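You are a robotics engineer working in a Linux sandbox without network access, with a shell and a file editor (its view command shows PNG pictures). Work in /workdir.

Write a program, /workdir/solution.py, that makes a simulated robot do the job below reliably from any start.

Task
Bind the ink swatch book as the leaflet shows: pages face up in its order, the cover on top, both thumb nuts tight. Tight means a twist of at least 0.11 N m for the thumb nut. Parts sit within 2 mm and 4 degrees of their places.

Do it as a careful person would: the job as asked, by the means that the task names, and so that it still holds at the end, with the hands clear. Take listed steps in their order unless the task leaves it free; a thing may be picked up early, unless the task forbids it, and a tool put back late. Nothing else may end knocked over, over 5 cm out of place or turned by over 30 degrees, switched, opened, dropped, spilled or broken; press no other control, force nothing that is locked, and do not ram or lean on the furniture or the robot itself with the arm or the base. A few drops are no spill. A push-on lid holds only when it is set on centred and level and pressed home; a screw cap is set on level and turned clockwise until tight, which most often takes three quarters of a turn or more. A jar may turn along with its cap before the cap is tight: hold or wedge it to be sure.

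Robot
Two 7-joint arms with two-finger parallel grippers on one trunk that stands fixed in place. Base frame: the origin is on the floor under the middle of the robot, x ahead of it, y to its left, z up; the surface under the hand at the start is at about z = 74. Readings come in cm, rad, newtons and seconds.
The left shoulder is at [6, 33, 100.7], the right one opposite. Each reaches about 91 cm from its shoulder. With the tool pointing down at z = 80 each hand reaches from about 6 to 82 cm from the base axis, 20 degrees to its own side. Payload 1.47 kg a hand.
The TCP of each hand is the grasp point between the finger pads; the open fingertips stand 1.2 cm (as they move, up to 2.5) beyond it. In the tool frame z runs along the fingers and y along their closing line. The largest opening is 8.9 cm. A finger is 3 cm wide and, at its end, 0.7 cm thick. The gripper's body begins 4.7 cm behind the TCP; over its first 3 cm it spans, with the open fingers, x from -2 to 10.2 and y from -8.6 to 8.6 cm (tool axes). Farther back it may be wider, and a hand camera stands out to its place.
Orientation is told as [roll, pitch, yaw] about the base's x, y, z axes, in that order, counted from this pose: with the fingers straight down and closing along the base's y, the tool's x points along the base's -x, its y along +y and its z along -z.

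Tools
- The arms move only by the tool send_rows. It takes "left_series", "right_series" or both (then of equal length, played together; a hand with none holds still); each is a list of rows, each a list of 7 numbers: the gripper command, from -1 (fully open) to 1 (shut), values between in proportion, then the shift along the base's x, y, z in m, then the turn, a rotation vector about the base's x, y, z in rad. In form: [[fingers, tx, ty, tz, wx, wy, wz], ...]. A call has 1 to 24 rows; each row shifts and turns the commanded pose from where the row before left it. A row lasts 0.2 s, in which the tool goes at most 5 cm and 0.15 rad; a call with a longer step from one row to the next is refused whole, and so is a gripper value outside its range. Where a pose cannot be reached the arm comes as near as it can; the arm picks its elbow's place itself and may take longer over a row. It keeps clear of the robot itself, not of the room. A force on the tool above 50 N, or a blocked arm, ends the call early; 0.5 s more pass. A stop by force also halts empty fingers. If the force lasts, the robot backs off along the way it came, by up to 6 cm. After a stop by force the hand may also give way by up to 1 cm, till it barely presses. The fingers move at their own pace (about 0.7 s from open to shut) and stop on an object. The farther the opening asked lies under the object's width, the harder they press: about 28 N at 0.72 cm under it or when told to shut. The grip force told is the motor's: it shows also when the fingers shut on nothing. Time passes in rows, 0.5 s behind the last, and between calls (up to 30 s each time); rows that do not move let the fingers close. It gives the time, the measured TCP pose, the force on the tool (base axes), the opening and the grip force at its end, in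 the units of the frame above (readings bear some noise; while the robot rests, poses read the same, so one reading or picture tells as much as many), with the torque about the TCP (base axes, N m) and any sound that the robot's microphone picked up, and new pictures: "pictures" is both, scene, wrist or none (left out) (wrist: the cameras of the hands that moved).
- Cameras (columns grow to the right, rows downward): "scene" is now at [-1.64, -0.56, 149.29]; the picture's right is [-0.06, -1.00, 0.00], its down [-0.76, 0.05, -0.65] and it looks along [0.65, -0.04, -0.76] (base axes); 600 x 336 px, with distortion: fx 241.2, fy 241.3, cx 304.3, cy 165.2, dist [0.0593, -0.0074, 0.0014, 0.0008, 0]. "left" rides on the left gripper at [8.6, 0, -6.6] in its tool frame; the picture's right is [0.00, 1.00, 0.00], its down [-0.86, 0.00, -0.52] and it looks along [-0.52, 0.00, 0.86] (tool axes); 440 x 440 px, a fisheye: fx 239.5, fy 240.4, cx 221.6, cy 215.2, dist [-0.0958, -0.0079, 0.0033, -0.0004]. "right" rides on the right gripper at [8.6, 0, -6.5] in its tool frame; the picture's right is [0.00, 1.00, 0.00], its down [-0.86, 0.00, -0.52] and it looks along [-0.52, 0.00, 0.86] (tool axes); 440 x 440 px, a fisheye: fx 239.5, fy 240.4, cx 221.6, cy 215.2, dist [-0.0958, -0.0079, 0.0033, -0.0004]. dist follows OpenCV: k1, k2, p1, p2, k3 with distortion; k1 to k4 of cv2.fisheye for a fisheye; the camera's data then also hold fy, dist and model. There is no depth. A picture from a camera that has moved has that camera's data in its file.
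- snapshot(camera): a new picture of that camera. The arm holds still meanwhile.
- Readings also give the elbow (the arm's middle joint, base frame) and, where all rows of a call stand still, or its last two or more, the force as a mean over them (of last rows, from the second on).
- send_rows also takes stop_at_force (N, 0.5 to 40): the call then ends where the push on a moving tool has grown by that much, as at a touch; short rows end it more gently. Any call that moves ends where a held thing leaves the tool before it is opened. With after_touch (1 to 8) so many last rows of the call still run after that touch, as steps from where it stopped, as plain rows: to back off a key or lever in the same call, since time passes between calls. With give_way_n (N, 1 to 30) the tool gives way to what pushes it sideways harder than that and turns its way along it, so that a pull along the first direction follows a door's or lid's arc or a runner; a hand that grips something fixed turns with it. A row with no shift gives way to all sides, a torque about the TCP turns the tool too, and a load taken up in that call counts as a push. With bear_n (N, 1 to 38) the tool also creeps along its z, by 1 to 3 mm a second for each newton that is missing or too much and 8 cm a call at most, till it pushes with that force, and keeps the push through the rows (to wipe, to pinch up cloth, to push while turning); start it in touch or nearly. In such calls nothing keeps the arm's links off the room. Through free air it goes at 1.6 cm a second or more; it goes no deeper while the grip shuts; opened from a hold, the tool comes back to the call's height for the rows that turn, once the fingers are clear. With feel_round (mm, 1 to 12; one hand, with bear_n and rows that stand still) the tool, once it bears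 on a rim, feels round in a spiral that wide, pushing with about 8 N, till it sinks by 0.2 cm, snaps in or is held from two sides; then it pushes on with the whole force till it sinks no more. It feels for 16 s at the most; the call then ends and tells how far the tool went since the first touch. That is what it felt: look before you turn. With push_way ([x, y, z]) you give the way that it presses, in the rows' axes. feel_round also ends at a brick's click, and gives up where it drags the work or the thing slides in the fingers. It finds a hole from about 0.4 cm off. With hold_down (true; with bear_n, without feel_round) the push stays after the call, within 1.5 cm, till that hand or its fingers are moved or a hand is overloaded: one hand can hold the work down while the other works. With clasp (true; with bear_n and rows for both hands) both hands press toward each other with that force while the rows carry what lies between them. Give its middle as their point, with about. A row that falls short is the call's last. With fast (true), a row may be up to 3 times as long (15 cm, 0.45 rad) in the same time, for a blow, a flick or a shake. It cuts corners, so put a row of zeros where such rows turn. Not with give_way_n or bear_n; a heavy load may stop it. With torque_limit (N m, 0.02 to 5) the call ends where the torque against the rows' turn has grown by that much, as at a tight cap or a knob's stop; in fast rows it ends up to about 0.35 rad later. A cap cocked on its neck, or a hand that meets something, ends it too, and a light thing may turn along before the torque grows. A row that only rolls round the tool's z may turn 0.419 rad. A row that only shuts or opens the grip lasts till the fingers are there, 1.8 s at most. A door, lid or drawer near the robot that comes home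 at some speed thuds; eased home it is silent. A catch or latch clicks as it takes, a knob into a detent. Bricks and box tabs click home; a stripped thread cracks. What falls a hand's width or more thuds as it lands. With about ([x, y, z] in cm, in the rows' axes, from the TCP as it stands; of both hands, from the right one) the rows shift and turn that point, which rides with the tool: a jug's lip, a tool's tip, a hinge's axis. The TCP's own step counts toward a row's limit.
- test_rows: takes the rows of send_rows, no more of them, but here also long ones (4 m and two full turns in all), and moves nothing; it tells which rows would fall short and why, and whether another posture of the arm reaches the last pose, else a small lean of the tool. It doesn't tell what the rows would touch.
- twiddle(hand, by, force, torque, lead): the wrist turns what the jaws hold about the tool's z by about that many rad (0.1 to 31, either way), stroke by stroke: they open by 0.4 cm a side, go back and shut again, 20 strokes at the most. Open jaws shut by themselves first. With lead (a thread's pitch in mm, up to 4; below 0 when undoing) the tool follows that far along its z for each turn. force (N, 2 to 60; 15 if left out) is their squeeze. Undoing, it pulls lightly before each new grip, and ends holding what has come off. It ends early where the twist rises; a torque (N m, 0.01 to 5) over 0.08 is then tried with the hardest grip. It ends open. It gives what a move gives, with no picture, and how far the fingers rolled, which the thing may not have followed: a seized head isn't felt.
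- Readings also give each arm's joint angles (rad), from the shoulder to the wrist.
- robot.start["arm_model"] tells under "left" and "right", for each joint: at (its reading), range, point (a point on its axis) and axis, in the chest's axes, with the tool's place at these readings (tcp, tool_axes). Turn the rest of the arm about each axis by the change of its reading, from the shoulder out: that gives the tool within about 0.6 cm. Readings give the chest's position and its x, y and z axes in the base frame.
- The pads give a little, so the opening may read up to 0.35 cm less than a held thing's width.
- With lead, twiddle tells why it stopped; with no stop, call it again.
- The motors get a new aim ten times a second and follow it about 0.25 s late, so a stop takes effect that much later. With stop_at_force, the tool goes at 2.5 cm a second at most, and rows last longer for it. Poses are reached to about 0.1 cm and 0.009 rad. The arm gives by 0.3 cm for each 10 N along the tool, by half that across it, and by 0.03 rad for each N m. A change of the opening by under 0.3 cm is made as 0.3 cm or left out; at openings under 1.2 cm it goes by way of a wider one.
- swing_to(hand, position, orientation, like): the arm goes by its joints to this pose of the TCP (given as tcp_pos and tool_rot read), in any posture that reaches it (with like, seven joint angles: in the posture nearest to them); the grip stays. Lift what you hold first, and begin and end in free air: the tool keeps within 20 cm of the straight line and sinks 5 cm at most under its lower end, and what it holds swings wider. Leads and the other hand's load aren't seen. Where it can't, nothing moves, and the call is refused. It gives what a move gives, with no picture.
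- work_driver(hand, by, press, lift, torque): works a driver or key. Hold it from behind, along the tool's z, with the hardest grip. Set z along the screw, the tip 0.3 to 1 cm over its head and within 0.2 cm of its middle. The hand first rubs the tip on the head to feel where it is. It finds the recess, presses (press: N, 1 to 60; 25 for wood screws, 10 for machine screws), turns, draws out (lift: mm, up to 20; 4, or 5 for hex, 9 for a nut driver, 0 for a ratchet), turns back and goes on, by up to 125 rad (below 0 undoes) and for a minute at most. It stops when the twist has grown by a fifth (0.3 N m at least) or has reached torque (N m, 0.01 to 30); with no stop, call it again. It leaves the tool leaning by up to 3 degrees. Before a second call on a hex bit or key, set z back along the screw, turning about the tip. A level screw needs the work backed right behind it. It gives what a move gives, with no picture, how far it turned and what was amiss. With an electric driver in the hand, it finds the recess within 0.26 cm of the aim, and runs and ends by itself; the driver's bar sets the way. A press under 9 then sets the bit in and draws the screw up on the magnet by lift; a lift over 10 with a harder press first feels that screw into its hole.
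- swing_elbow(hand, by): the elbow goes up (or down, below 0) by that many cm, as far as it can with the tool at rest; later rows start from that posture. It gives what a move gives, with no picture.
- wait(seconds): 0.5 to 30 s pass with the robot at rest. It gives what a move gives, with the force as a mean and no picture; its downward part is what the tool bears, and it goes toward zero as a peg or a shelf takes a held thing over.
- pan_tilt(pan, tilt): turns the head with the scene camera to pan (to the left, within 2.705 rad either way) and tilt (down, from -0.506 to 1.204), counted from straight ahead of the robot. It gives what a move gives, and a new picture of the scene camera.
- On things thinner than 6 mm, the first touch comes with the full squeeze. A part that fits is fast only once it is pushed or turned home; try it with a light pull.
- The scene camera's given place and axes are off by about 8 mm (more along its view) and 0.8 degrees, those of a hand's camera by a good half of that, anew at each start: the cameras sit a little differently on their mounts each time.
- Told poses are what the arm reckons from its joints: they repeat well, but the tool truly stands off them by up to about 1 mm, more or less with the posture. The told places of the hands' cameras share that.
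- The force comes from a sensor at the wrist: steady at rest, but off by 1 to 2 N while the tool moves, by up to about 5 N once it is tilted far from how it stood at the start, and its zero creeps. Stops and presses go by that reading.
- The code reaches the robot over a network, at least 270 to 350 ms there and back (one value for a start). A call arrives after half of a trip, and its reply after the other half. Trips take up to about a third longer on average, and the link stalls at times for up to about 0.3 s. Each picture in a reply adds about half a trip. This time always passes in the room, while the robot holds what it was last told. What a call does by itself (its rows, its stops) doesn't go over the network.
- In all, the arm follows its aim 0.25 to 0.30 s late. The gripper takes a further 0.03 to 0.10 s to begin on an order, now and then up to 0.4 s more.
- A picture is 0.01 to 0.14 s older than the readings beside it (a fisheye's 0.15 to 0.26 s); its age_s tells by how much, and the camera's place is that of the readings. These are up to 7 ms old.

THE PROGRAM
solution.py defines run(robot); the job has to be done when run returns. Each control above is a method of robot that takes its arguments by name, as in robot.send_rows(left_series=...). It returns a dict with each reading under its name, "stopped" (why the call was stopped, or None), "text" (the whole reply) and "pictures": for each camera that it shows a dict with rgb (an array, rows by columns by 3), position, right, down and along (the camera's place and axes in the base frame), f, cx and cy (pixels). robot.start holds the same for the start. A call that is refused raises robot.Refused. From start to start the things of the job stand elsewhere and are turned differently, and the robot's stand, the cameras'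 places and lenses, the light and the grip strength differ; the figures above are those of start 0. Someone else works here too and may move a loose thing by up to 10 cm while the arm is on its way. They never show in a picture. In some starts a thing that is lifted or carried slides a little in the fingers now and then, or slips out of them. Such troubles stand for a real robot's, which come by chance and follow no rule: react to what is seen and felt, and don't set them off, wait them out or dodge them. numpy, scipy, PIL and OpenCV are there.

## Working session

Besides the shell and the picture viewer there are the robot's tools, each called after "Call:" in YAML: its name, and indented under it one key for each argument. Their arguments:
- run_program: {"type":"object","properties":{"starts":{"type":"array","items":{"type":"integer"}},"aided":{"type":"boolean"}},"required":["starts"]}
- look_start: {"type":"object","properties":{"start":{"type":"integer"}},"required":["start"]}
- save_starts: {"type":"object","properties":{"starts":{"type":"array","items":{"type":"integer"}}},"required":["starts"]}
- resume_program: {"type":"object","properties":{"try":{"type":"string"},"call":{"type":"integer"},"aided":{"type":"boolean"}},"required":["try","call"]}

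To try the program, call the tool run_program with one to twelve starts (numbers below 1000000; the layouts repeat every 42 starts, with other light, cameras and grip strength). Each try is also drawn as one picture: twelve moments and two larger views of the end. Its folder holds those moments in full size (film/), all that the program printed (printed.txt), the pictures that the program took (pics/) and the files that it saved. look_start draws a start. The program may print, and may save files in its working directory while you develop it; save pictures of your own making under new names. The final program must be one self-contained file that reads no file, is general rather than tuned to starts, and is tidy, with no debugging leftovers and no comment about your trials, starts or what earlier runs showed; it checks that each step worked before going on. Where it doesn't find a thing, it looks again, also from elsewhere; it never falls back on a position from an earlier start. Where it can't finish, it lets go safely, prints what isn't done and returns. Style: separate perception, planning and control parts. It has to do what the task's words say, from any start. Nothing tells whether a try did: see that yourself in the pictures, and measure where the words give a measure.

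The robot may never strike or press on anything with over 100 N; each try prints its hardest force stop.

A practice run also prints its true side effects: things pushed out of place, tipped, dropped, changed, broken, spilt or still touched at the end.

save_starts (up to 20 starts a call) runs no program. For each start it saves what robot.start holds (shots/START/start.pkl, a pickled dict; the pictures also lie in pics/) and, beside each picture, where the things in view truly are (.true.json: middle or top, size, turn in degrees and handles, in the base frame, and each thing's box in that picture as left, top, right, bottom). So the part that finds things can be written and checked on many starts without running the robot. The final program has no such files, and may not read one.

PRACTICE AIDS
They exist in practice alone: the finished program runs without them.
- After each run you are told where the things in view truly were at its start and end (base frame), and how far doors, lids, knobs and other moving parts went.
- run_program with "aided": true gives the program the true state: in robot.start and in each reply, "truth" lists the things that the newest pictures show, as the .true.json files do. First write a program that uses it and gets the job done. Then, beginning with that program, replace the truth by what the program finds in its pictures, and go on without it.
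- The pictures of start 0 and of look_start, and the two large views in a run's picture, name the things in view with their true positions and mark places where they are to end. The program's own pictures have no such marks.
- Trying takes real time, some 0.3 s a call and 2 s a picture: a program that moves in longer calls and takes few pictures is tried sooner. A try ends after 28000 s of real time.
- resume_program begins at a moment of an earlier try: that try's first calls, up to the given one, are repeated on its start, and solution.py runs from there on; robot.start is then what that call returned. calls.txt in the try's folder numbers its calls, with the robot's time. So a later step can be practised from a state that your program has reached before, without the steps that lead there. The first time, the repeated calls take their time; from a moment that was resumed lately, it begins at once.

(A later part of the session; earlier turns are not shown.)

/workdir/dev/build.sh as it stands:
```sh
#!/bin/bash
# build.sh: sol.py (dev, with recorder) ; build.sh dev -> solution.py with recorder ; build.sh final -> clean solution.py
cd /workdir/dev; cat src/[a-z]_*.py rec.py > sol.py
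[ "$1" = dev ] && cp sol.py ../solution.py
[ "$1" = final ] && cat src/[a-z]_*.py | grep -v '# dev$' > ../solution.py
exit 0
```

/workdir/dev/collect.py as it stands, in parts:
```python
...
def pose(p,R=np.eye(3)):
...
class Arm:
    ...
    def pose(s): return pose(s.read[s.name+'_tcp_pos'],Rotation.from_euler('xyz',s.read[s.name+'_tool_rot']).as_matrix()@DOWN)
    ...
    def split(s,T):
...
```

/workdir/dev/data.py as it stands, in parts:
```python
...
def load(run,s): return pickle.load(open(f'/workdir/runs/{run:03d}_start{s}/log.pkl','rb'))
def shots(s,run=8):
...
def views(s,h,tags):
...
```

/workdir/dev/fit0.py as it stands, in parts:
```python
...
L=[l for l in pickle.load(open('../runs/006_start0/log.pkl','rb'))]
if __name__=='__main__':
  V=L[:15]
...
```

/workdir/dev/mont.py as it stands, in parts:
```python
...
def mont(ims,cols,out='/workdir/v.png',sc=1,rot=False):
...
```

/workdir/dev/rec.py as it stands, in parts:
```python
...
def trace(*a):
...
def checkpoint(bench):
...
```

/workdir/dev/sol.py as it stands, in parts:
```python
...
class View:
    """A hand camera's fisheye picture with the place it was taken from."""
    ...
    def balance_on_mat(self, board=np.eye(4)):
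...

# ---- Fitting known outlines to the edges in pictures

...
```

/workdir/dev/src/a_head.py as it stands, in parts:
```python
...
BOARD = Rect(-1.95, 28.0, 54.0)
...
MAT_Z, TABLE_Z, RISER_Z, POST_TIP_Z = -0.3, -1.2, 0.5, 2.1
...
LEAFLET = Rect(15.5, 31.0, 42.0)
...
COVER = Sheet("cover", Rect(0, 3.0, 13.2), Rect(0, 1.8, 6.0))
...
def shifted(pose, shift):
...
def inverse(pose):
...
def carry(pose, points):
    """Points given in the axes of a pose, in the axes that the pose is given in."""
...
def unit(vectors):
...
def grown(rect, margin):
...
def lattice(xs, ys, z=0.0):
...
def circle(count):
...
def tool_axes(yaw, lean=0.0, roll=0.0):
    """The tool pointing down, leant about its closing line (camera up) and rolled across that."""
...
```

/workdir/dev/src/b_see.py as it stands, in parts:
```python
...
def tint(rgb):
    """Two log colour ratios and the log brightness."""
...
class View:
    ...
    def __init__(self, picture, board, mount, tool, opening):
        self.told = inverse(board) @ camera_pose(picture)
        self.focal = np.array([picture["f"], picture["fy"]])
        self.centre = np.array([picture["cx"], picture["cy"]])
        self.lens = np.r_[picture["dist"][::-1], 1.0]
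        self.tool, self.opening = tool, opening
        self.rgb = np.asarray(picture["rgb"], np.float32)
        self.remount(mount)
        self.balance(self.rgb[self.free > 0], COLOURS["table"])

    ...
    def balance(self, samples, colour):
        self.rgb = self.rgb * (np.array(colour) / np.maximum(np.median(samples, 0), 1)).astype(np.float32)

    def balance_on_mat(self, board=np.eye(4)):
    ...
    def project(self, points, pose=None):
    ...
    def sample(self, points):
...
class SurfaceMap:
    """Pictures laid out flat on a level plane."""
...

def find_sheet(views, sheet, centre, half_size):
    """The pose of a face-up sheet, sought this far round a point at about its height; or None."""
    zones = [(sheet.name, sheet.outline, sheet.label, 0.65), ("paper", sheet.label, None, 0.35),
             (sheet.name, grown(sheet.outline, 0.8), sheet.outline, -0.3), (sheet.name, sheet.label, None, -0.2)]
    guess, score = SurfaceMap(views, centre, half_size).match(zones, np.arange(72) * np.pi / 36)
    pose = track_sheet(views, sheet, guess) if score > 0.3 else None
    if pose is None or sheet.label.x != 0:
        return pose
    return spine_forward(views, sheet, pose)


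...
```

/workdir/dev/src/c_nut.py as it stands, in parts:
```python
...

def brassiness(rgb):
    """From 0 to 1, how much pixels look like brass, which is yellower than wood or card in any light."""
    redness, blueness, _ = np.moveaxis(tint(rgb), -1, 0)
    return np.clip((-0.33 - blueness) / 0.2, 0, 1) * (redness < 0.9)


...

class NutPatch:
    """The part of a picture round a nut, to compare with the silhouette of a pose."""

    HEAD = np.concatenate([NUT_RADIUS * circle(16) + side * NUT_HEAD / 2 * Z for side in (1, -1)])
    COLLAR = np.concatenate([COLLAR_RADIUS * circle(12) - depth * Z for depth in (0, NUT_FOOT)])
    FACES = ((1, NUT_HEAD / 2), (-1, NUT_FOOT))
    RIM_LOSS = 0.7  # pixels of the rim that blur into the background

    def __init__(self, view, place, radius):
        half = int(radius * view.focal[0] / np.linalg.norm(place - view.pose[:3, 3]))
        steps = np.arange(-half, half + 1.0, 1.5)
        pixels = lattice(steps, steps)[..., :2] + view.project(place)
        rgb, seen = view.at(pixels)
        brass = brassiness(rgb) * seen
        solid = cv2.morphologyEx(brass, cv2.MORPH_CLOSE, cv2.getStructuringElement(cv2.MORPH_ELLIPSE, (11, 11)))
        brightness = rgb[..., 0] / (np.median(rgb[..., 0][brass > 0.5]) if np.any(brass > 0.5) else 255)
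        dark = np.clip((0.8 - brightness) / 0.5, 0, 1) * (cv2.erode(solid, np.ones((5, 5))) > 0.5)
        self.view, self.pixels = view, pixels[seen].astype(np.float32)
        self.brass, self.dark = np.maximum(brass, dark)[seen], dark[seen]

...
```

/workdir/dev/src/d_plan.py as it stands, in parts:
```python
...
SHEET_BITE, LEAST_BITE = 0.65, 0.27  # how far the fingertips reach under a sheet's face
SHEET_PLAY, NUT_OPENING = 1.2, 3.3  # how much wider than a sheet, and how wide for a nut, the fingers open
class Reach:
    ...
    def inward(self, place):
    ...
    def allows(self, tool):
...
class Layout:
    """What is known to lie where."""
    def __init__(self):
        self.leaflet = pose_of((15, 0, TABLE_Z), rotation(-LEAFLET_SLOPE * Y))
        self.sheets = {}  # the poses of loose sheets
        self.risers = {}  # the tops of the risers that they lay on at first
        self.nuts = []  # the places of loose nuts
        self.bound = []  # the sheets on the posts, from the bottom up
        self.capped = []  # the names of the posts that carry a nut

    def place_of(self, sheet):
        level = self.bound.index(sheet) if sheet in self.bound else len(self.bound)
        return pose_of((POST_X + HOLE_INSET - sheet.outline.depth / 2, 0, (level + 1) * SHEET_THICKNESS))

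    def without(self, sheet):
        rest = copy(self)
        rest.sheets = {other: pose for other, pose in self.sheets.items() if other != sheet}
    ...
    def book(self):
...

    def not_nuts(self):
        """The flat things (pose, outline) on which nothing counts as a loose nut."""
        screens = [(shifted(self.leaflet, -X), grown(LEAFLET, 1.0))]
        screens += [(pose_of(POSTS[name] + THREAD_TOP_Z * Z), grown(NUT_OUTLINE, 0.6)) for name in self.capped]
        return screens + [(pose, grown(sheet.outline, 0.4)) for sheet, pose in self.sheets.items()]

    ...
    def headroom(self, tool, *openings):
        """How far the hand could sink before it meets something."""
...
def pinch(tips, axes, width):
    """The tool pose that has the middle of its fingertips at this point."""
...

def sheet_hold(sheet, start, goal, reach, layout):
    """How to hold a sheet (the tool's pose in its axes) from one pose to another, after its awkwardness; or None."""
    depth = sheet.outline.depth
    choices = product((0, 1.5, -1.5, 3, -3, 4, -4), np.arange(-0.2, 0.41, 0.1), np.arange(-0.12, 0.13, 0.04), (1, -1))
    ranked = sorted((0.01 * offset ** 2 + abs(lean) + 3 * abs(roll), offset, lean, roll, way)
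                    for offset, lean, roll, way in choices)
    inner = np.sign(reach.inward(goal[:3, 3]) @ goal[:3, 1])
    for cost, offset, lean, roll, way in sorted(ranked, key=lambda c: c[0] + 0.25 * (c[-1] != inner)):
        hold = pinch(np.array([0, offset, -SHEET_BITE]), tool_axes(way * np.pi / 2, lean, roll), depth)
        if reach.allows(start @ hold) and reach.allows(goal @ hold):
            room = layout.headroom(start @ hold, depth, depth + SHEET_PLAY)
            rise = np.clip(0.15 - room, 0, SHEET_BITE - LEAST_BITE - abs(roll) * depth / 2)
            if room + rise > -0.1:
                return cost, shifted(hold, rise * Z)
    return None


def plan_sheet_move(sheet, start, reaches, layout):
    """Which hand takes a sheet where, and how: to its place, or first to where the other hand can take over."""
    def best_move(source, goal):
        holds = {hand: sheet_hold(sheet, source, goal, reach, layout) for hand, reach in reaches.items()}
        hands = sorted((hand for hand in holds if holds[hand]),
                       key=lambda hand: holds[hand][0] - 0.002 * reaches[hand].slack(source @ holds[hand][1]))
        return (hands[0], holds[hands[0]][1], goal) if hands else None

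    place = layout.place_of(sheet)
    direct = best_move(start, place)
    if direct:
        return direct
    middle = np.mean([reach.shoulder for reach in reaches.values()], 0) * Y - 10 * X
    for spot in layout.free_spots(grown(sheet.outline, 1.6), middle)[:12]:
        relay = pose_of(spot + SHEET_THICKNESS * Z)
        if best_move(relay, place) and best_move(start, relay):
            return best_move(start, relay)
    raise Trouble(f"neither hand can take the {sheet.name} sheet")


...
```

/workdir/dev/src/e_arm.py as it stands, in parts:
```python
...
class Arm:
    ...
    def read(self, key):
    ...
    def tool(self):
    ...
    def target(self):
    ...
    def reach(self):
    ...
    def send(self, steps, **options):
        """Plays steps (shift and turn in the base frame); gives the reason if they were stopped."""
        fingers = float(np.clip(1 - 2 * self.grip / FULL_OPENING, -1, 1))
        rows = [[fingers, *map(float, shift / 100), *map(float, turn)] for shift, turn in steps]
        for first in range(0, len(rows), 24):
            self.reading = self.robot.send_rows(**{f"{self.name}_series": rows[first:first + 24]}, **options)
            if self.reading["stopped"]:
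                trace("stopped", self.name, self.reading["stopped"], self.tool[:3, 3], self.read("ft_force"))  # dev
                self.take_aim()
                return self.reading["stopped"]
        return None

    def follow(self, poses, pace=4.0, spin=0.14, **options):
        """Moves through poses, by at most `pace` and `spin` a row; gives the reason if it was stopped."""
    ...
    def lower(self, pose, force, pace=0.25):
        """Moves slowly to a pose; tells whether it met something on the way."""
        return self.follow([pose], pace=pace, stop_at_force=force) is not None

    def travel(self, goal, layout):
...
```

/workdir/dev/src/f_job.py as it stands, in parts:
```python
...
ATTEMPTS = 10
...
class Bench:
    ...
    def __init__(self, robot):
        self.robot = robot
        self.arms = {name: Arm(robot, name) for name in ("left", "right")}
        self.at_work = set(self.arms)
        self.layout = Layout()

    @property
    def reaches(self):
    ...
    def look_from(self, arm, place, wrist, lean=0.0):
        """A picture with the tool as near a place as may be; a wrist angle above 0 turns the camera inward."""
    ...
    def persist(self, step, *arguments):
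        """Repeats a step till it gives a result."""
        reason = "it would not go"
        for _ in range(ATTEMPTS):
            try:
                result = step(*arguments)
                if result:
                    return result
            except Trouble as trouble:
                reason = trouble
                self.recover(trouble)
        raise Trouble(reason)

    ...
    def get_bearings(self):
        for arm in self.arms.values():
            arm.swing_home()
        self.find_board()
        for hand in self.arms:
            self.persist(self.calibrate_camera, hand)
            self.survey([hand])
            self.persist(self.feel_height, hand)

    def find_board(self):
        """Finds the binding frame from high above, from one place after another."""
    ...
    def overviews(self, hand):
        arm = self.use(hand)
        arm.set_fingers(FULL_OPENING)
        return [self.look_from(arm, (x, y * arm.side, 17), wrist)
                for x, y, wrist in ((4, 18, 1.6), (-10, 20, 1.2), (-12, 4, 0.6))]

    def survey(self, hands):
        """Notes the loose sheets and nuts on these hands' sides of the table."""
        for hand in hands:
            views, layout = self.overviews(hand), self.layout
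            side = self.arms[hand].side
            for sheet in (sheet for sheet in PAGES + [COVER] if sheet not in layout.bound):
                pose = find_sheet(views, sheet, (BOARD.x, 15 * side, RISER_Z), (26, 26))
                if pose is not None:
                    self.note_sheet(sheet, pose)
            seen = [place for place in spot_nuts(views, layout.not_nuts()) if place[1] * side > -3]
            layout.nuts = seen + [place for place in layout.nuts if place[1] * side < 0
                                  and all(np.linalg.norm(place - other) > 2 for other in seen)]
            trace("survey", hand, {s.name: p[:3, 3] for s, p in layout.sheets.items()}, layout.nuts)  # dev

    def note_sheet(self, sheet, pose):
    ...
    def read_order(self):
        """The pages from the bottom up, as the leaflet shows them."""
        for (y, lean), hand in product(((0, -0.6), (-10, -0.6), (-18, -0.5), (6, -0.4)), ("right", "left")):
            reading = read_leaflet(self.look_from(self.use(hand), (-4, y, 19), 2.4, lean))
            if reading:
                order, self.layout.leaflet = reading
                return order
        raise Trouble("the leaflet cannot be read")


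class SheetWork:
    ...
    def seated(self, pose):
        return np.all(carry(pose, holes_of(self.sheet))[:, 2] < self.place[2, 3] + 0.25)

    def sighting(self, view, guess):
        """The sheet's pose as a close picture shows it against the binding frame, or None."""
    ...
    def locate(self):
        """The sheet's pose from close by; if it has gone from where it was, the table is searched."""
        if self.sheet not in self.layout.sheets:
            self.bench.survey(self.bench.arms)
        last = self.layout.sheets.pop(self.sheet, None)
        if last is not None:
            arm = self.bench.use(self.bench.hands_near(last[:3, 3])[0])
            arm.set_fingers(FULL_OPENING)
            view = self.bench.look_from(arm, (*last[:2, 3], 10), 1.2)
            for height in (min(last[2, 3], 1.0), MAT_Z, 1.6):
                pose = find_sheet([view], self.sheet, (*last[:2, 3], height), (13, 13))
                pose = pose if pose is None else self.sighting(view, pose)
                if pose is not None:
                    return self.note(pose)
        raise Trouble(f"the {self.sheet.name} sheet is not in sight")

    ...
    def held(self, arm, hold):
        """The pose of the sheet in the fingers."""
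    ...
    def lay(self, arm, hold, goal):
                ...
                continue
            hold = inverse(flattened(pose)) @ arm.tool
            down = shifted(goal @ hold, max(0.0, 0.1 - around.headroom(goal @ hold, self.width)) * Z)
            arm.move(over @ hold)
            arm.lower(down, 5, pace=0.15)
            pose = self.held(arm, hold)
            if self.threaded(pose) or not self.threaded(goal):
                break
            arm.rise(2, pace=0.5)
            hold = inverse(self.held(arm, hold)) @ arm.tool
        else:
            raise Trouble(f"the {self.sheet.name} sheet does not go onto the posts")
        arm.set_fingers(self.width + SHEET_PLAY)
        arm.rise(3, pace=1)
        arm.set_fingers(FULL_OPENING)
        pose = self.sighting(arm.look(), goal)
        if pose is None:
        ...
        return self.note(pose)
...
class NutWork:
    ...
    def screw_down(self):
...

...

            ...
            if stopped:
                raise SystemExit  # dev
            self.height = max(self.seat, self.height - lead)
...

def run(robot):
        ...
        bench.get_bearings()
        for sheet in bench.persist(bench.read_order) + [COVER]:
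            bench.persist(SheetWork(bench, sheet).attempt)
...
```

```bash
cd /workdir/runs; cut -c1-210 009_start0/trace.txt | head -60; grep -v sighting 009_start41/trace.txt | cut -c1-220 | sed -n '9,26p'
```

```text
17 35 calibrated left [63.411 -4.509 75.212] 0.0 [ 0.248  0.369 -0.232]
24 50 survey left {'red': ([ 4.252, 17.976,  0.7  ]), 'cover': ([-3.131, 17.95 ,  0.7  ])} [([-11.95 ,   6.938,   0.   ])]
28 67 stopped left stopped in row 13 (left hand): the force on the tool changed by as much as was asked; the commanded pose now lies on the row's line, as far along as the tool got [-8.144  0.159  2.272] [0.1 0
29 67 felt left 0.072 75.284 [0.1 0.2 1. ]
44 99 calibrated right [63.433 -4.385 75.172] -0.001 [ 0.187 -0.26  -1.209]
51 115 survey right {'red': ([ 4.252, 17.976,  0.7  ]), 'cover': ([17.979, -8.49 ,  3.718]), 'green': ([  3.663, -17.966,   0.7  ]), 'gold': ([-11.512, -17.984,   0.7  ]), 'blue': ([ -3.425, -17.985,   0.7  ])}
55 131 stopped right stopped in row 13 (right hand): the force on the tool changed by as much as was asked; the commanded pose now lies on the row's line, as far along as the tool got [-8.117  0.011  2.307] [-0
56 131 felt right 0.108 75.28 [-0.5  0.1  0.4]
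62 142 plan green right [  3.689 -17.993   0.7  ] [-0.    -0.     1.547] [ 0.  0. -1.] [0.15 0.   0.2 ]
69 154 take right 5.4 5.39 13.5 [-0.4  0.1 -0.2]
73 159 sighting [0.286 0.002 2.826] (([ 0.105, -0.02 ,  0.109]), ([-0.01 ,  0.006, -0.012])) [-0.017  0.004  0.02 ]
76 164 sighting [ 0.153 -0.016  0.906] (([ 0.011,  0.024, -0.01 ]), ([0.019, 0.036, 0.   ])) [0.03  0.014 0.017]
80 170 sighting [0.15  0.034 0.383] (([0.   , 0.034, 0.183]), ([ 0.014, -0.012,  0.002])) [ 0.011 -0.    -0.008]
83 180 stopped right stopped in row 15 (right hand): the force on the tool changed by as much as was asked; the commanded pose now lies on the row's line, as far along as the tool got [1.564 0.026 2.697] [-0.2 
87 186 sighting [0.157 0.111 0.426] (([0.005, 0.012, 0.029]), ([ 0.   , -0.   ,  0.002])) [-0.005 -0.012 -0.029]
90 196 stopped right stopped in row 15 (right hand): the force on the tool changed by as much as was asked; the commanded pose now lies on the row's line, as far along as the tool got [1.604 0.016 2.677] [-0.5 
94 203 sighting [0.167 0.107 0.396] (([ 0.001, -0.007, -0.02 ]), ([-0.   ,  0.   ,  0.001])) [-0.001  0.007  0.02 ]
96 208 plan gold right [-11.512 -18.002   0.7  ] [-0.    -0.     1.642] [ 0.  0. -1.] [0.45 0.   0.4 ]
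103 220 take right 4.8 4.81 13.1 [ 0.   0.1 -0.5]
107 225 sighting [0.57  0.068 2.906] (([0.051, 0.003, 0.104]), ([-0.006,  0.01 , -0.005])) [0.013 0.019 0.002]
110 230 sighting [0.509 0.007 0.932] (([-0.019,  0.024, -0.023]), ([ 0.005,  0.018, -0.004])) [ 0.017 -0.02   0.041]
114 235 sighting [ 0.552 -0.005  0.503] (([ 0.102, -0.005,  0.103]), ([0.004, 0.038, 0.001])) [-0.006  0.015  0.018]
117 244 plan red left [ 4.248 17.982  0.7  ] [ 0.    -0.     1.717] [-0.  0. -1.] [0.75 0.   0.6 ]
124 256 take left 4.2 4.21 13.5 [0.2 0.2 0.2]
128 261 sighting [ 0.705 -0.018  2.927] (([-0.019,  0.009,  0.119]), ([ 0.014,  0.032, -0.011])) [-0.006  0.036  0.035]
131 266 sighting [0.677 0.006 1.277] (([0.   , 0.029, 0.01 ]), ([0.008, 0.029, 0.002])) [0.013 0.015 0.025]
135 272 sighting [ 0.724 -0.026  0.666] (([-0.026, -0.026,  0.066]), ([-0.001,  0.019,  0.002])) [0.032 0.018 0.039]
138 280 plan blue right [ -3.43  -18.022   0.7  ] [-0.    -0.     1.776] [ 0.  0. -1.] [1.05 0.   0.8 ]
145 292 take right 3.6 3.6 13.5 [-0.1  0.  -0.4]
149 297 sighting [1.13  0.028 2.706] (([ 0.046, -0.002,  0.087]), ([-0.007, -0.006, -0.005])) [0.024 0.015 0.03 ]
151 301 stopped right stopped in row 7 (right hand): the force on the tool changed by as much as was asked; the commanded pose now lies on the row's line, as far along as the tool got [ 1.077 -0.034  3.858] [-1
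152 301 sighting [ 1.12  -0.004  2.256] (([-0.001, -0.012, -0.021]), ([ 0.002, -0.001, -0.   ])) [ 0.008 -0.016  0.017]
154 304 sighting [1.146 0.002 4.292] (([-0.001,  0.03 ,  0.015]), ([-0.003, -0.016,  0.001])) [ 0.006 -0.012  0.008]
156 306 sighting [1.01  0.026 2.767] (([-0.021, -0.003, -0.025]), ([-0.003,  0.022, -0.001])) [ 0.026 -0.027  0.048]
159 310 sighting [1.033 0.007 1.494] (([-0.004, -0.014, -0.014]), ([ 0.01 ,  0.027, -0.001])) [0.016 0.006 0.022]
163 315 sighting [ 1.051 -0.011  0.934] (([ 0.001, -0.011,  0.134]), ([-0.002,  0.014,  0.008])) [0.003 0.011 0.002]
165 318 trouble neither hand can take the cover sheet
168 324 trouble neither hand can take the cover sheet
171 330 trouble neither hand can take the cover sheet
174 336 trouble neither hand can take the cover sheet
177 342 trouble neither hand can take the cover sheet
180 348 trouble neither hand can take the cover sheet
183 361 trouble neither hand can take the cover sheet
186 374 trouble neither hand can take the cover sheet
189 388 trouble neither hand can take the cover sheet
192 403 trouble neither hand can take the cover sheet
62 133 plan green right [  3.74  -18.018   0.7  ] [-0.    -1.5    1.547] [ 0.  0. -1.] [0.15 0.   0.2 ]
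69 144 take right 5.4 5.4 14.1 [-0.3  0.2  0.2]
82 163 plan gold right [-11.408 -18.124   0.7  ] [-0.    -3.     1.642] [ 0.  0. -1.] [0.45 0.   0.4 ]
89 175 take right 4.8 4.81 12.9 [-0.3  0.   0.3]
103 199 plan red left [ 4.308 17.963  0.7  ] [-0.283  3.235  1.817] [ 0.12  -0.099 -0.988] [-11.    9.   -0.1]
110 211 take left 4.2 4.2 13.6 [0.4 0.3 0.3]
124 234 plan red right [-10.956   8.936   0.621] [-0.189 -0.     1.922] [ 0.08   0.    -0.997] [0.75 0.   0.6 ]
131 245 take right 4.2 3.72 4.4 [-1.3 -0.9  5.7]
131 245 trouble the fingers missed
132 246 stopped right stopped in row 3 (right hand): the held thing left the tool; the commanded pose is now the measured one [-10.615   8.904   4.537] [-0.5  0.1  0.3]
135 250 plan red right [-10.892   8.895   0.531] [-0.283  4.     1.828] [ 0.12   0.    -0.993] [0.75 0.   0.6 ]
142 261 take right 4.2 3.93 3.2 [-0.8 -1.   4.9]
143 262 stopped right stopped in row 2 (right hand): the held thing left the tool; the commanded pose is now the measured one [-10.645  12.892   3.779] [-0.2  0.1  0.1]
143 262 short right 0.0 0.0 [ 0.56   1.15  -0.052  0.742  0.138  1.408 -1.07 ] [-10.645  12.892   3.779]
143 262 trouble the right hand did not arrive (stopped in row 2 (right hand): the held thing left the tool; the commanded pose is now the measured one)
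149 273 plan red right [-10.809   8.894  -0.1  ] [-0.    -3.     2.097] [ 0.  0. -1.] [0.75 0.   0.6 ]
155 282 stopped right stopped in row 5 (right hand): the force on the tool changed by as much as was asked; the commanded pose now lies on the row's line, as far along as the tool got [-10.696   5.88    2.974] [-1.  -0.2
155 282 trouble the fingers met something on the way down
```

```bash
cd /workdir/runs; grep -h survey 009_*/trace.txt | sed 's/{.*}//' | head -8; grep "^151" 009_start0/trace.txt | sed 's/.*got//'
cd ../dev; cat > show.py <<'E'
import sys
from data import *; from mont import mont
from sol import *
def getviews(run,s):
    log,notes=load(run,s); V={}
    for n in notes:
        if n[1]!='look': continue
        V[n[0]]=n
    return log,V
def view(log,n):
    v=View(log[n[0]][2]['pictures'][n[2]],*n[3:7]); v.balance_on_mat(); v.board=n[3]; v.truth=log[n[0]][2].get('truth'); return v
if __name__=='__main__':
    run,s=int(sys.argv[1]),int(sys.argv[2]); log,V=getviews(run,s); ims=[]
    for c in sys.argv[3].split(','):
        k=max(k for k in V if k<=int(c)); v=view(log,V[k]); im=(v.rgb*1.3).clip(0,255).astype(np.uint8).copy()
        cv2.putText(im,str(k),(5,20),0,.7,(255,255,0),2); ims.append(im)
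    mont(ims,3,sc=float(sys.argv[4]) if len(sys.argv)>4 else 1)
E
python3 show.py 9 0 73,76,80,124,149,152 1.1
```

```text
24 50 survey left  [([-11.95 ,   6.938,   0.   ])]
51 115 survey right  [([-13.113,  -6.663,   0.   ]), ([-11.95 ,   6.938,   0.   ])]
24 48 survey left  [([-14.176,  18.655,   0.   ]), ([-16.987,   7.574,   0.   ])]
51 110 survey right  [([-14.176,  18.655,   0.   ]), ([-16.987,   7.574,   0.   ])]
163 302 survey left  [([-14.14 ,  18.631,   0.   ]), ([-17.012,   7.5  ,   0.   ]), ([-1.682, -2.311,  0.   ]), ([-1.85,  4.54,  0.  ])]
170 316 survey right  [([-14.14 ,  18.631,   0.   ]), ([-17.012,   7.5  ,   0.   ]), ([-1.85,  4.54,  0.  ])]
180 340 survey left  [([-14.159,  18.64 ,   0.   ]), ([-17.063,   7.524,   0.   ]), ([-1.877,  4.427,  0.   ]), ([-1.682, -2.54 ,  0.   ])]
187 355 survey right  [([-1.7  ,  0.875,  0.   ]), ([-14.159,  18.64 ,   0.   ]), ([-17.063,   7.524,   0.   ]), ([-1.877,  4.427,  0.   ])]
 [ 1.077 -0.034  3.858] [-1.   0.2  0.2]
```

View /workdir/v.png

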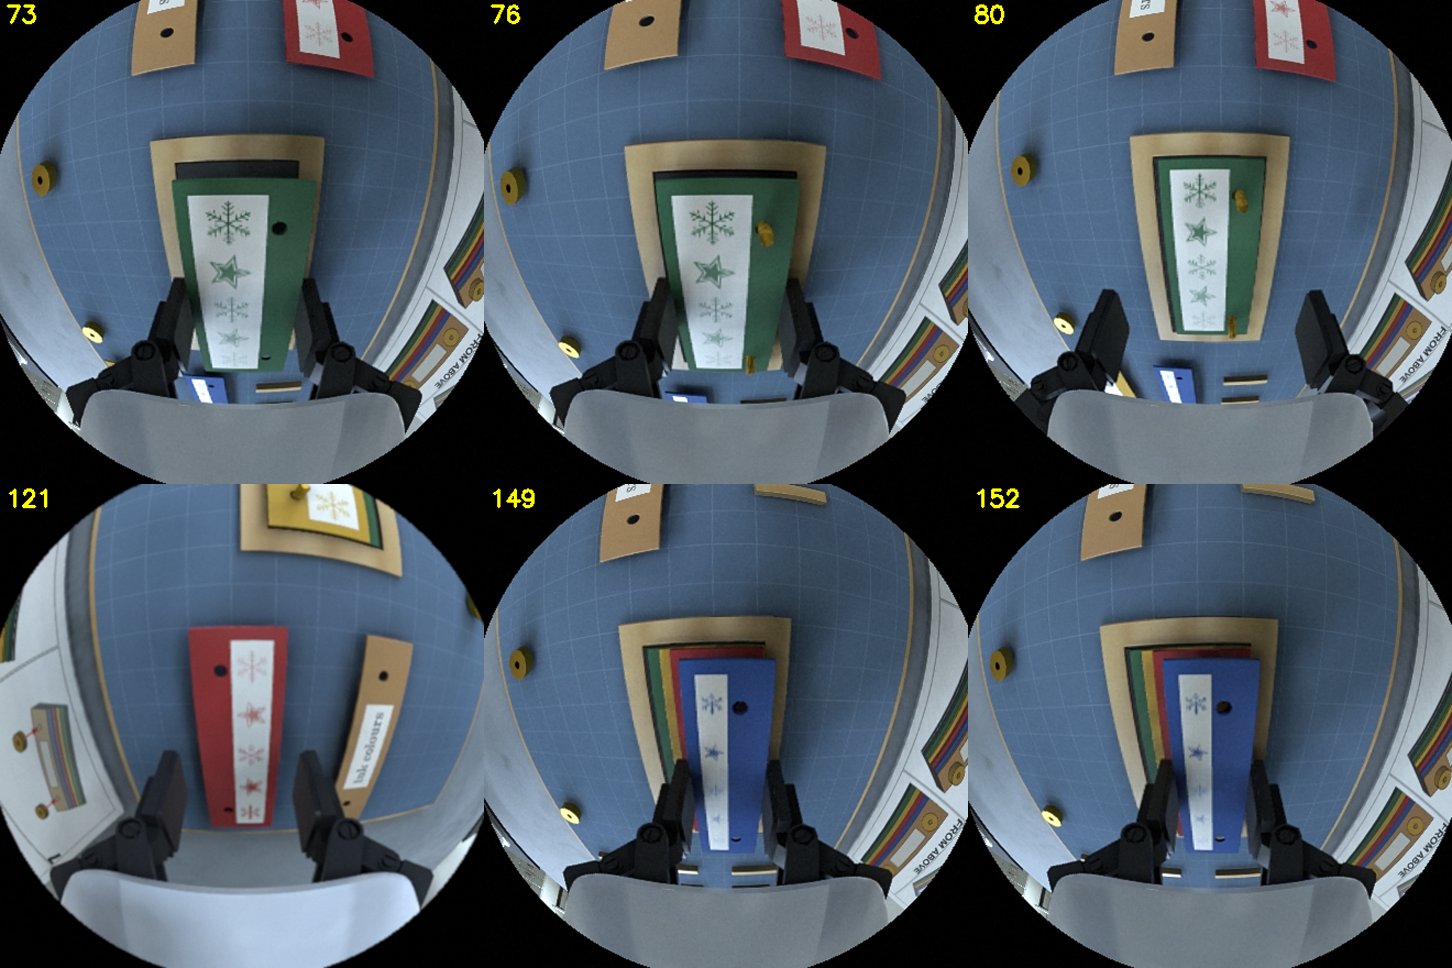

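```bash
cd /workdir/runs; grep -h survey 009_start41/trace.txt | sed 's/{.*}//' | head -3; sed -n '/^110/,/^125/p' 009_start41/trace.txt | cut -c1-150; cd ../dev; python3 show.py 9 41 20,22,24,123,128,153 1.1
```

```text
24 45 survey left  [([-5.428,  4.993,  0.   ])]
51 106 survey right  [([-5.428,  4.993,  0.   ])]
110 211 take left 4.2 4.2 13.6 [0.4 0.3 0.3]
124 234 plan red right [-10.956   8.936   0.621] [-0.189 -0.     1.922] [ 0.08   0.    -0.997] [0.75 0.   0.6 ]
131 245 take right 4.2 3.72 4.4 [-1.3 -0.9  5.7]
131 245 trouble the fingers missed
132 246 stopped right stopped in row 3 (right hand): the held thing left the tool; the commanded pose is now the measured one [-10.615   8.904   4.537
135 250 plan red right [-10.892   8.895   0.531] [-0.283  4.     1.828] [ 0.12   0.    -0.993] [0.75 0.   0.6 ]
142 261 take right 4.2 3.93 3.2 [-0.8 -1.   4.9]
143 262 stopped right stopped in row 2 (right hand): the held thing left the tool; the commanded pose is now the measured one [-10.645  12.892   3.779
143 262 short right 0.0 0.0 [ 0.56   1.15  -0.052  0.742  0.138  1.408 -1.07 ] [-10.645  12.892   3.779]
143 262 trouble the right hand did not arrive (stopped in row 2 (right hand): the held thing left the tool; the commanded pose is now the measured one
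149 273 plan red right [-10.809   8.894  -0.1  ] [-0.    -3.     2.097] [ 0.  0. -1.] [0.75 0.   0.6 ]
155 282 stopped right stopped in row 5 (right hand): the force on the tool changed by as much as was asked; the commanded pose now lies on the row's l
155 282 trouble the fingers met something on the way down
159 287 plan red right [-10.817   8.876  -0.1  ] [-0.    -3.     2.097] [ 0.  0. -1.] [0.75 0.   0.6 ]
165 296 stopped right stopped in row 5 (right hand): the force on the tool changed by as much as was asked; the commanded pose now lies on the row's l
165 296 trouble the fingers met something on the way down
169 301 plan red right [-10.817   8.917  -0.1  ] [-0.    -3.     2.097] [ 0.  0. -1.] [0.75 0.   0.6 ]
175 310 stopped right stopped in row 6 (right hand): the force on the tool changed by as much as was asked; the commanded pose now lies on the row's l
175 310 trouble the fingers met something on the way down
179 315 plan red right [-10.797   8.892  -0.1  ] [-0.    -3.     2.097] [ 0.  0. -1.] [0.75 0.   0.6 ]
185 324 stopped right stopped in row 5 (right hand): the force on the tool changed by as much as was asked; the commanded pose now lies on the row's l
185 324 trouble the fingers met something on the way down
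189 329 plan red right [-10.814   8.897  -0.1  ] [-0.    -3.     2.097] [ 0.  0. -1.] [0.75 0.   0.6 ]
195 338 stopped right stopped in row 5 (right hand): the force on the tool changed by as much as was asked; the commanded pose now lies on the row's l
195 338 trouble the fingers met something on the way down
199 343 plan red right [-10.784   8.834  -0.1  ] [-0.    -3.     2.097] [ 0.  0. -1.] [0.75 0.   0.6 ]
205 352 stopped right stopped in row 5 (right hand): the force on the tool changed by as much as was asked; the commanded pose now lies on the row's l
205 352 trouble the fingers met something on the way down
209 357 plan red right [-10.827   8.907  -0.1  ] [-0.    -3.     2.097] [ 0.  0. -1.] [0.75 0.   0.6 ]
215 366 stopped right stopped in row 5 (right hand): the force on the tool changed by as much as was asked; the commanded pose now lies on the row's l
215 366 trouble the fingers met something on the way down
```

View /workdir/v.png

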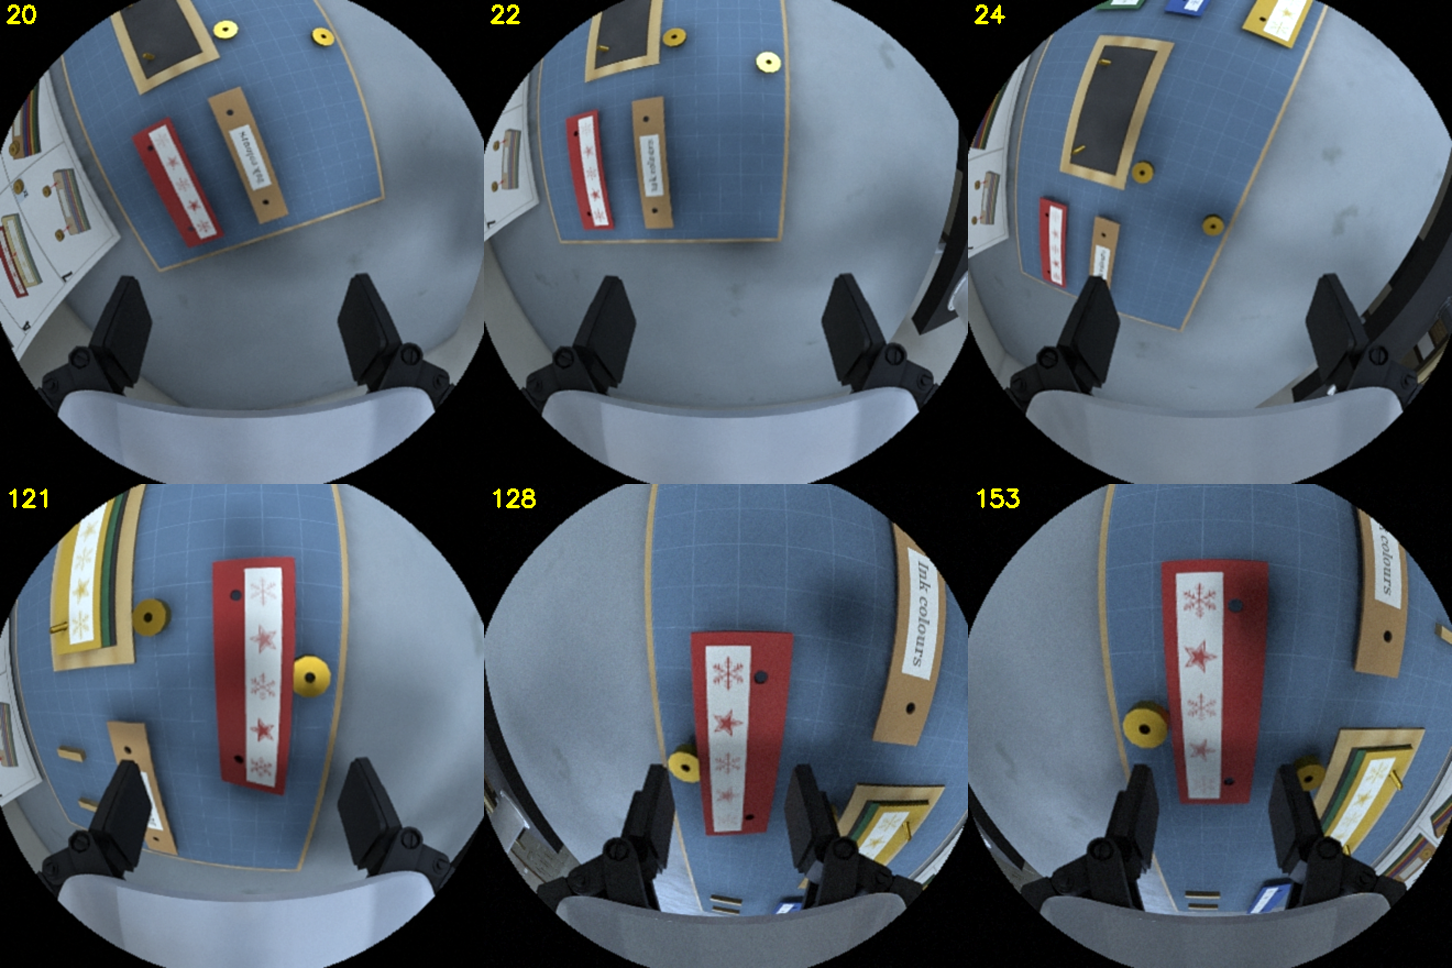

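```bash
cd /workdir/dev; cat > /tmp/a.py <<'E'
import sys; sys.path.insert(0,'/workdir/dev')
from show import *
import matplotlib
E
python3 /tmp/a.py 2>&1 | tail -1
cat > /tmp/a.py <<'E'
import sys; sys.path.insert(0,'/workdir/dev')
from show import *
D={'nut':[],'paper':[],'wood':[],'cover':[]}
def add(v,B,raw):
    for t in v.truth:
        c=carry(inverse(B),t['centre'])
        if t['name']=='thumb nut' and t['tilt']==0: k,p='nut',c+.65*circle(8)+.6*Z
        elif t['name'].startswith('blue'): k,p='paper',c+[-.6,0,.1]+np.outer(np.linspace(-5.5,5.5,8),Y)
        elif t['name'].startswith('swatch book cover'): k,p='cover',c+[0,0,.1]+np.outer([-6,-5.6,-3.8,-3.5,3.5,3.8,5.6,6],Y)
        elif t['name'].startswith('binding plate'): k,p='wood',np.array([-3.5,0,0])+np.outer(np.linspace(-5.5,5.5,8),Y)
        else: continue
        rgb,seen=v.sample(p)
        if seen.all() and np.linalg.norm(v.pose[:3,3]-c)<32:
            px=v.project(p).round().astype(int)
            D[k].append(np.r_[tint(np.median(rgb,0)),np.median(raw[px[:,1],px[:,0]],0)])
for s in (0,2,41):
    log,V=getviews(9,s)
    for k in V: v=view(log,V[k]); add(v,v.board,log[k][2]['pictures'][V[k][2]]['rgb']) if abs(V[k][4][:3,3]).sum()>0 else 0
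for s in S8:
    for h in ('left','right'):
        V,B=views(s,h,['over','cal','nut','leaf']); Q=[q for q in shots(s) if q['hand']==h and q['tag']!='home']
        for v,q in zip(V,Q): add(v,B,q['pic']['rgb'])
for k,d in D.items():
    d=np.array(d); print(k,len(d))
    for lo in np.arange(3.4,5.8,.3):
        m=(d[:,2]>=lo)&(d[:,2]<lo+.3)
        if m.any(): print('   %.1f'%lo,m.sum(),'red',np.percentile(d[m,0],[0,50,100]).round(2),'blue',np.percentile(d[m,1],[0,50,100]).round(2),d[m][d[m,1].argmax(),3:])
E
python3 /tmp/a.py
```

```text
ModuleNotFoundError: No module named 'matplotlib'
nut 264
   3.4 9 red [0.15 0.15 0.17] blue [-1.19 -1.07 -1.  ] [79.5 59.5 15.5]
   3.7 42 red [0.12 0.16 0.21] blue [-1.28 -0.97 -0.77] [76.5 55.5 19.5]
   4.0 113 red [0.09 0.16 0.22] blue [-1.18 -0.9  -0.51] [86.5 70.  35. ]
   4.3 45 red [0.11 0.14 0.2 ] blue [-1.02 -0.88 -0.63] [100.   82.5  40.5]
   4.6 22 red [0.07 0.13 0.18] blue [-1.03 -0.89 -0.56] [170.  139.5  68.5]
   4.9 16 red [-0.04  0.09  0.16] blue [-0.96 -0.81 -0.44] [240.  203.  109.5]
   5.2 15 red [-0.19 -0.06 -0.  ] blue [-0.38 -0.33 -0.02] [255. 255. 228.]
   5.5 1 red [-0.1 -0.1 -0.1] blue [-0.24 -0.24 -0.24] [255.  255.  185.5]
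paper 129
   4.6 1 red [-0.09 -0.09 -0.09] blue [0.1 0.1 0.1] [123.5 122.  122.5]
   4.9 64 red [-0.12 -0.08 -0.04] blue [0.01 0.04 0.09] [254.5 254.5 255. ]
   5.2 64 red [-0.12 -0.08 -0.07] blue [0.03 0.05 0.1 ] [162.5 157.5 157. ]
wood 186
   4.3 51 red [0.06 0.08 0.11] blue [-0.31 -0.28 -0.21] [140.5 116.   84.5]
   4.6 135 red [0.01 0.08 0.12] blue [-0.32 -0.28 -0.12] [150.  127.  102.5]
cover 113
   4.0 2 red [0.14 0.14 0.14] blue [-0.31 -0.29 -0.27] [128.  91.  58.]
   4.3 61 red [0.12 0.15 0.18] blue [-0.35 -0.29 -0.26] [127.5  97.   67. ]
   4.6 50 red [0.11 0.14 0.17] blue [-0.33 -0.29 -0.21] [161.5 125.   85. ]
```

```bash
cd /workdir/dev; cat > ed.py <<'E'
def edit(name,*pairs):
    p='/workdir/dev/src/'+name; s=open(p).read()
    for a,b in zip(pairs[::2],pairs[1::2]):
        if s.count(a)!=1: print('!!',name,s.count(a),a[:70]); continue
        s=s.replace(a,b)
    open(p,'w').write(s)
def block(name,start,end,new):
    p='/workdir/dev/src/'+name; s=open(p).read()
    assert s.count(start)==1,(start,s.count(start))
    i=s.index(start); j=s.index(end,i+1) if end else len(s)
    open(p,'w').write(s[:i]+new+s[j:])
E
python3 - <<'E'
from ed import *
edit('b_see.py','''        self.rgb = np.asarray(picture["rgb"], np.float32)
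''','''        self.rgb, self.gain = np.asarray(picture["rgb"], np.float32), 1.0
''','''        self.rgb = self.rgb * (np.array(colour) / np.maximum(np.median(samples, 0), 1)).astype(np.float32)
''','''        gain = (np.array(colour) / np.maximum(np.median(samples, 0), 1)).astype(np.float32)
        self.rgb, self.gain = self.rgb * gain, self.gain * gain
''','def find_sheet(views, sheet, centre, half_size):','def find_sheet(views, sheet, centre, half_size, screens):',
'SurfaceMap(views, centre, half_size).match','SurfaceMap(views, centre, half_size, screens).match')
block('c_nut.py','def brassiness','class NutPatch','''def brassiness(view, rgb):
    """From 0 to 1, how much pixels look like brass: yellower than wood or card, or glaring in all but blue."""
    redness, blueness, _ = np.moveaxis(tint(rgb), -1, 0)
    red, green, blue = np.moveaxis(rgb / view.gain, -1, 0)
    glare = (red > 240) & (green > 232) & (blue < green - 16)
    return np.maximum(np.clip((-0.33 - blueness) / 0.2, 0, 1) * (redness < 0.6), glare)


def spot_nuts(views, screens):
    """Rough places of the nuts that the pictures show, each from the nearest picture."""
    steps = np.arange(-11, 12) * SurfaceMap.CELL
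    radii = np.linalg.norm(lattice(steps, steps), axis=-1)
    disc, ring = radii < 0.9, np.abs(radii - 2.3) < 0.4
    sightings = []
    for view in views:
        surface = SurfaceMap([view], (BOARD.x, 0, 0), (32, 45), screens)
        share = cv2.filter2D(brassiness(view, surface.rgb) * surface.seen, -1, disc / disc.sum() - ring / ring.sum())
        count, labels = cv2.connectedComponents((share > 0.55).astype(np.uint8))
        blobs = (surface.points[labels == k] for k in range(1, count))
        sightings += [(np.linalg.norm(blob.mean(0) - view.pose[:3, 3]), blob.mean(0))
                      for blob in blobs if len(blob) > 8 and np.ptp(blob, axis=0).max() < 4]
    places = []
    for _, place in sorted(sightings, key=lambda sighting: sighting[0]):
        if all(np.linalg.norm(place - other) > 2 for other in places):
            places.append(place)
    return places


''')
edit('c_nut.py','brassiness(rgb) * seen','brassiness(view, rgb) * seen')
edit('d_plan.py','''    def not_nuts(self):
        """The flat things (pose, outline) on which nothing counts as a loose nut."""
        screens = [(shifted(self.leaflet, -X), grown(LEAFLET, 1.0))]
''','''    def drawings(self):
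        """The flat things (pose, outline) that show parts which are not there."""
        return [(shifted(self.leaflet, -X), grown(LEAFLET, 1.0))]

    def not_nuts(self):
        """The flat things on which nothing counts as a loose nut."""
        screens = self.drawings() + ([] if COVER in self.bound else self.book())
''','''        self.capped = []  # the names of the posts that carry a nut
''','''        self.capped = []  # the names of the posts that carry a nut
        self.mishaps = 0  # how often the present step has failed
        self.dice = np.random.default_rng(0)

    def whim(self):
        """A random cost that grows with the mishaps, so that a failed plan is not just repeated."""
        return 0.1 * self.mishaps * self.dice.random()
''')
block('d_plan.py','def sheet_hold(','def plan_sheet_move','''def sheet_hold(sheet, start, goal, reach, layout):
    """The handiest way (cost, the tool's pose in the sheet's axes) to take a sheet from one pose to another; or None."""
    depth = sheet.outline.depth
    inner = np.sign(reach.inward(goal[:3, 3]) @ goal[:3, 1])
    choices = product((0, 1.5, -1.5, 3, -3, 4, -4), np.arange(-0.2, 0.41, 0.1), np.arange(-0.12, 0.13, 0.04), (1, -1))
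    ranked = sorted((0.01 * offset ** 2 + abs(lean) + 3 * abs(roll) + 0.25 * (way != inner) + layout.whim(),
                     offset, lean, roll, way) for offset, lean, roll, way in choices)
    for cost, offset, lean, roll, way in ranked:
        hold = pinch(np.array([0, offset, -SHEET_BITE]), tool_axes(way * np.pi / 2, lean, roll), depth)
        if reach.allows(start @ hold) and reach.allows(goal @ hold):
            room = layout.headroom(start @ hold, depth, depth + SHEET_PLAY)
            rise = np.clip(0.15 - room, 0, SHEET_BITE - LEAST_BITE - abs(roll) * depth / 2)
            if room + rise > -0.1:
                return cost, shifted(hold, rise * Z)
    return None


''')
edit('d_plan.py','holds[hand][0] - 0.002 * reaches','holds[hand][0] - 0.005 * reaches')
edit('e_arm.py','''        return self.follow([pose], pace=pace, stop_at_force=force) is not None
''','''        way = unit(pose[:3, 3] - self.target[:3, 3])
        if self.follow([pose], pace=pace, stop_at_force=force) is None:
            return False
        self.aim, self.arrivals = self.board @ shifted(pose, (self.tool[:3, 3] - pose[:3, 3]) @ way * way), 3
        return True
''','''trace("stopped", self.name, self.reading["stopped"], self''','''trace("stopped", self.name, self.reading["stopped"][30:62], self.reading["stopped"][-22:], self''')
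edit('f_job.py','(BOARD.x, 15 * side, RISER_Z), (26, 26))','(BOARD.x, 15 * side, RISER_Z), (26, 26), layout.drawings())',
'(*last[:2, 3], height), (13, 13))','(*last[:2, 3], height), (13, 13), self.layout.drawings())',
'self.place[2, 3] + 0.25)','self.place[2, 3] + 0.45)',
'''        return [self.look_from(arm, (x, y * arm.side, 17), wrist)
                for x, y, wrist in ((4, 18, 1.6), (-10, 20, 1.2), (-12, 4, 0.6))]''','''        return [self.look_from(arm, (x, y * arm.side, 15), wrist, 0.25)
                for x, y, wrist in ((0, 5, 0.6), (2, 20, 0.8), (-10, 20, 1.2), (-14, 4, 0.6))]''',
'''        for _ in range(ATTEMPTS):
            try:
                result = step(*arguments)
                if result:
                    return result
            except Trouble as trouble:
                reason = trouble
''','''        self.layout.mishaps = 0
        for _ in range(ATTEMPTS):
            try:
                result = step(*arguments)
                if result:
                    return result
            except Trouble as trouble:
                reason = trouble
                self.layout.mishaps += 1
''',
'''        if self.sheet not in self.layout.sheets:
''','''        if self.sheet not in self.layout.sheets or self.layout.mishaps == 2:
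''',
'''        for hand in self.arms:
            self.persist(self.calibrate_camera, hand)
            self.survey([hand])
            self.persist(self.feel_height, hand)
''','''        for hand in self.arms:
            self.persist(self.calibrate_camera, hand)
            self.order = self.order or self.persist(self.read_order)
            self.survey([hand])
            self.persist(self.feel_height, hand)
''','''        self.layout = Layout()
''','''        self.layout = Layout()
        self.order = None
''','bench.persist(bench.read_order) + [COVER]','bench.order + [COVER]','''("right", "left")):''','self.arms):',
'''                if pose is not None:
                    self.note_sheet(sheet, pose)''','''                if pose is not None and (pose[1, 3] * side > -3 or sheet not in layout.sheets):
                    self.note_sheet(sheet, pose)''',
'''            arm.rise(2, pace=0.5)
            hold = inverse(self.held(arm, hold)) @ arm.tool
''','''            arm.rise(over[2, 3] - min(pose[2, 3], POST_TIP_Z), pace=0.5)
''',
'''                raise SystemExit  # dev''','''                checkpoint(self.bench); raise SystemExit  # dev''')
E
./build.sh dev
```

```text
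(no output)
```

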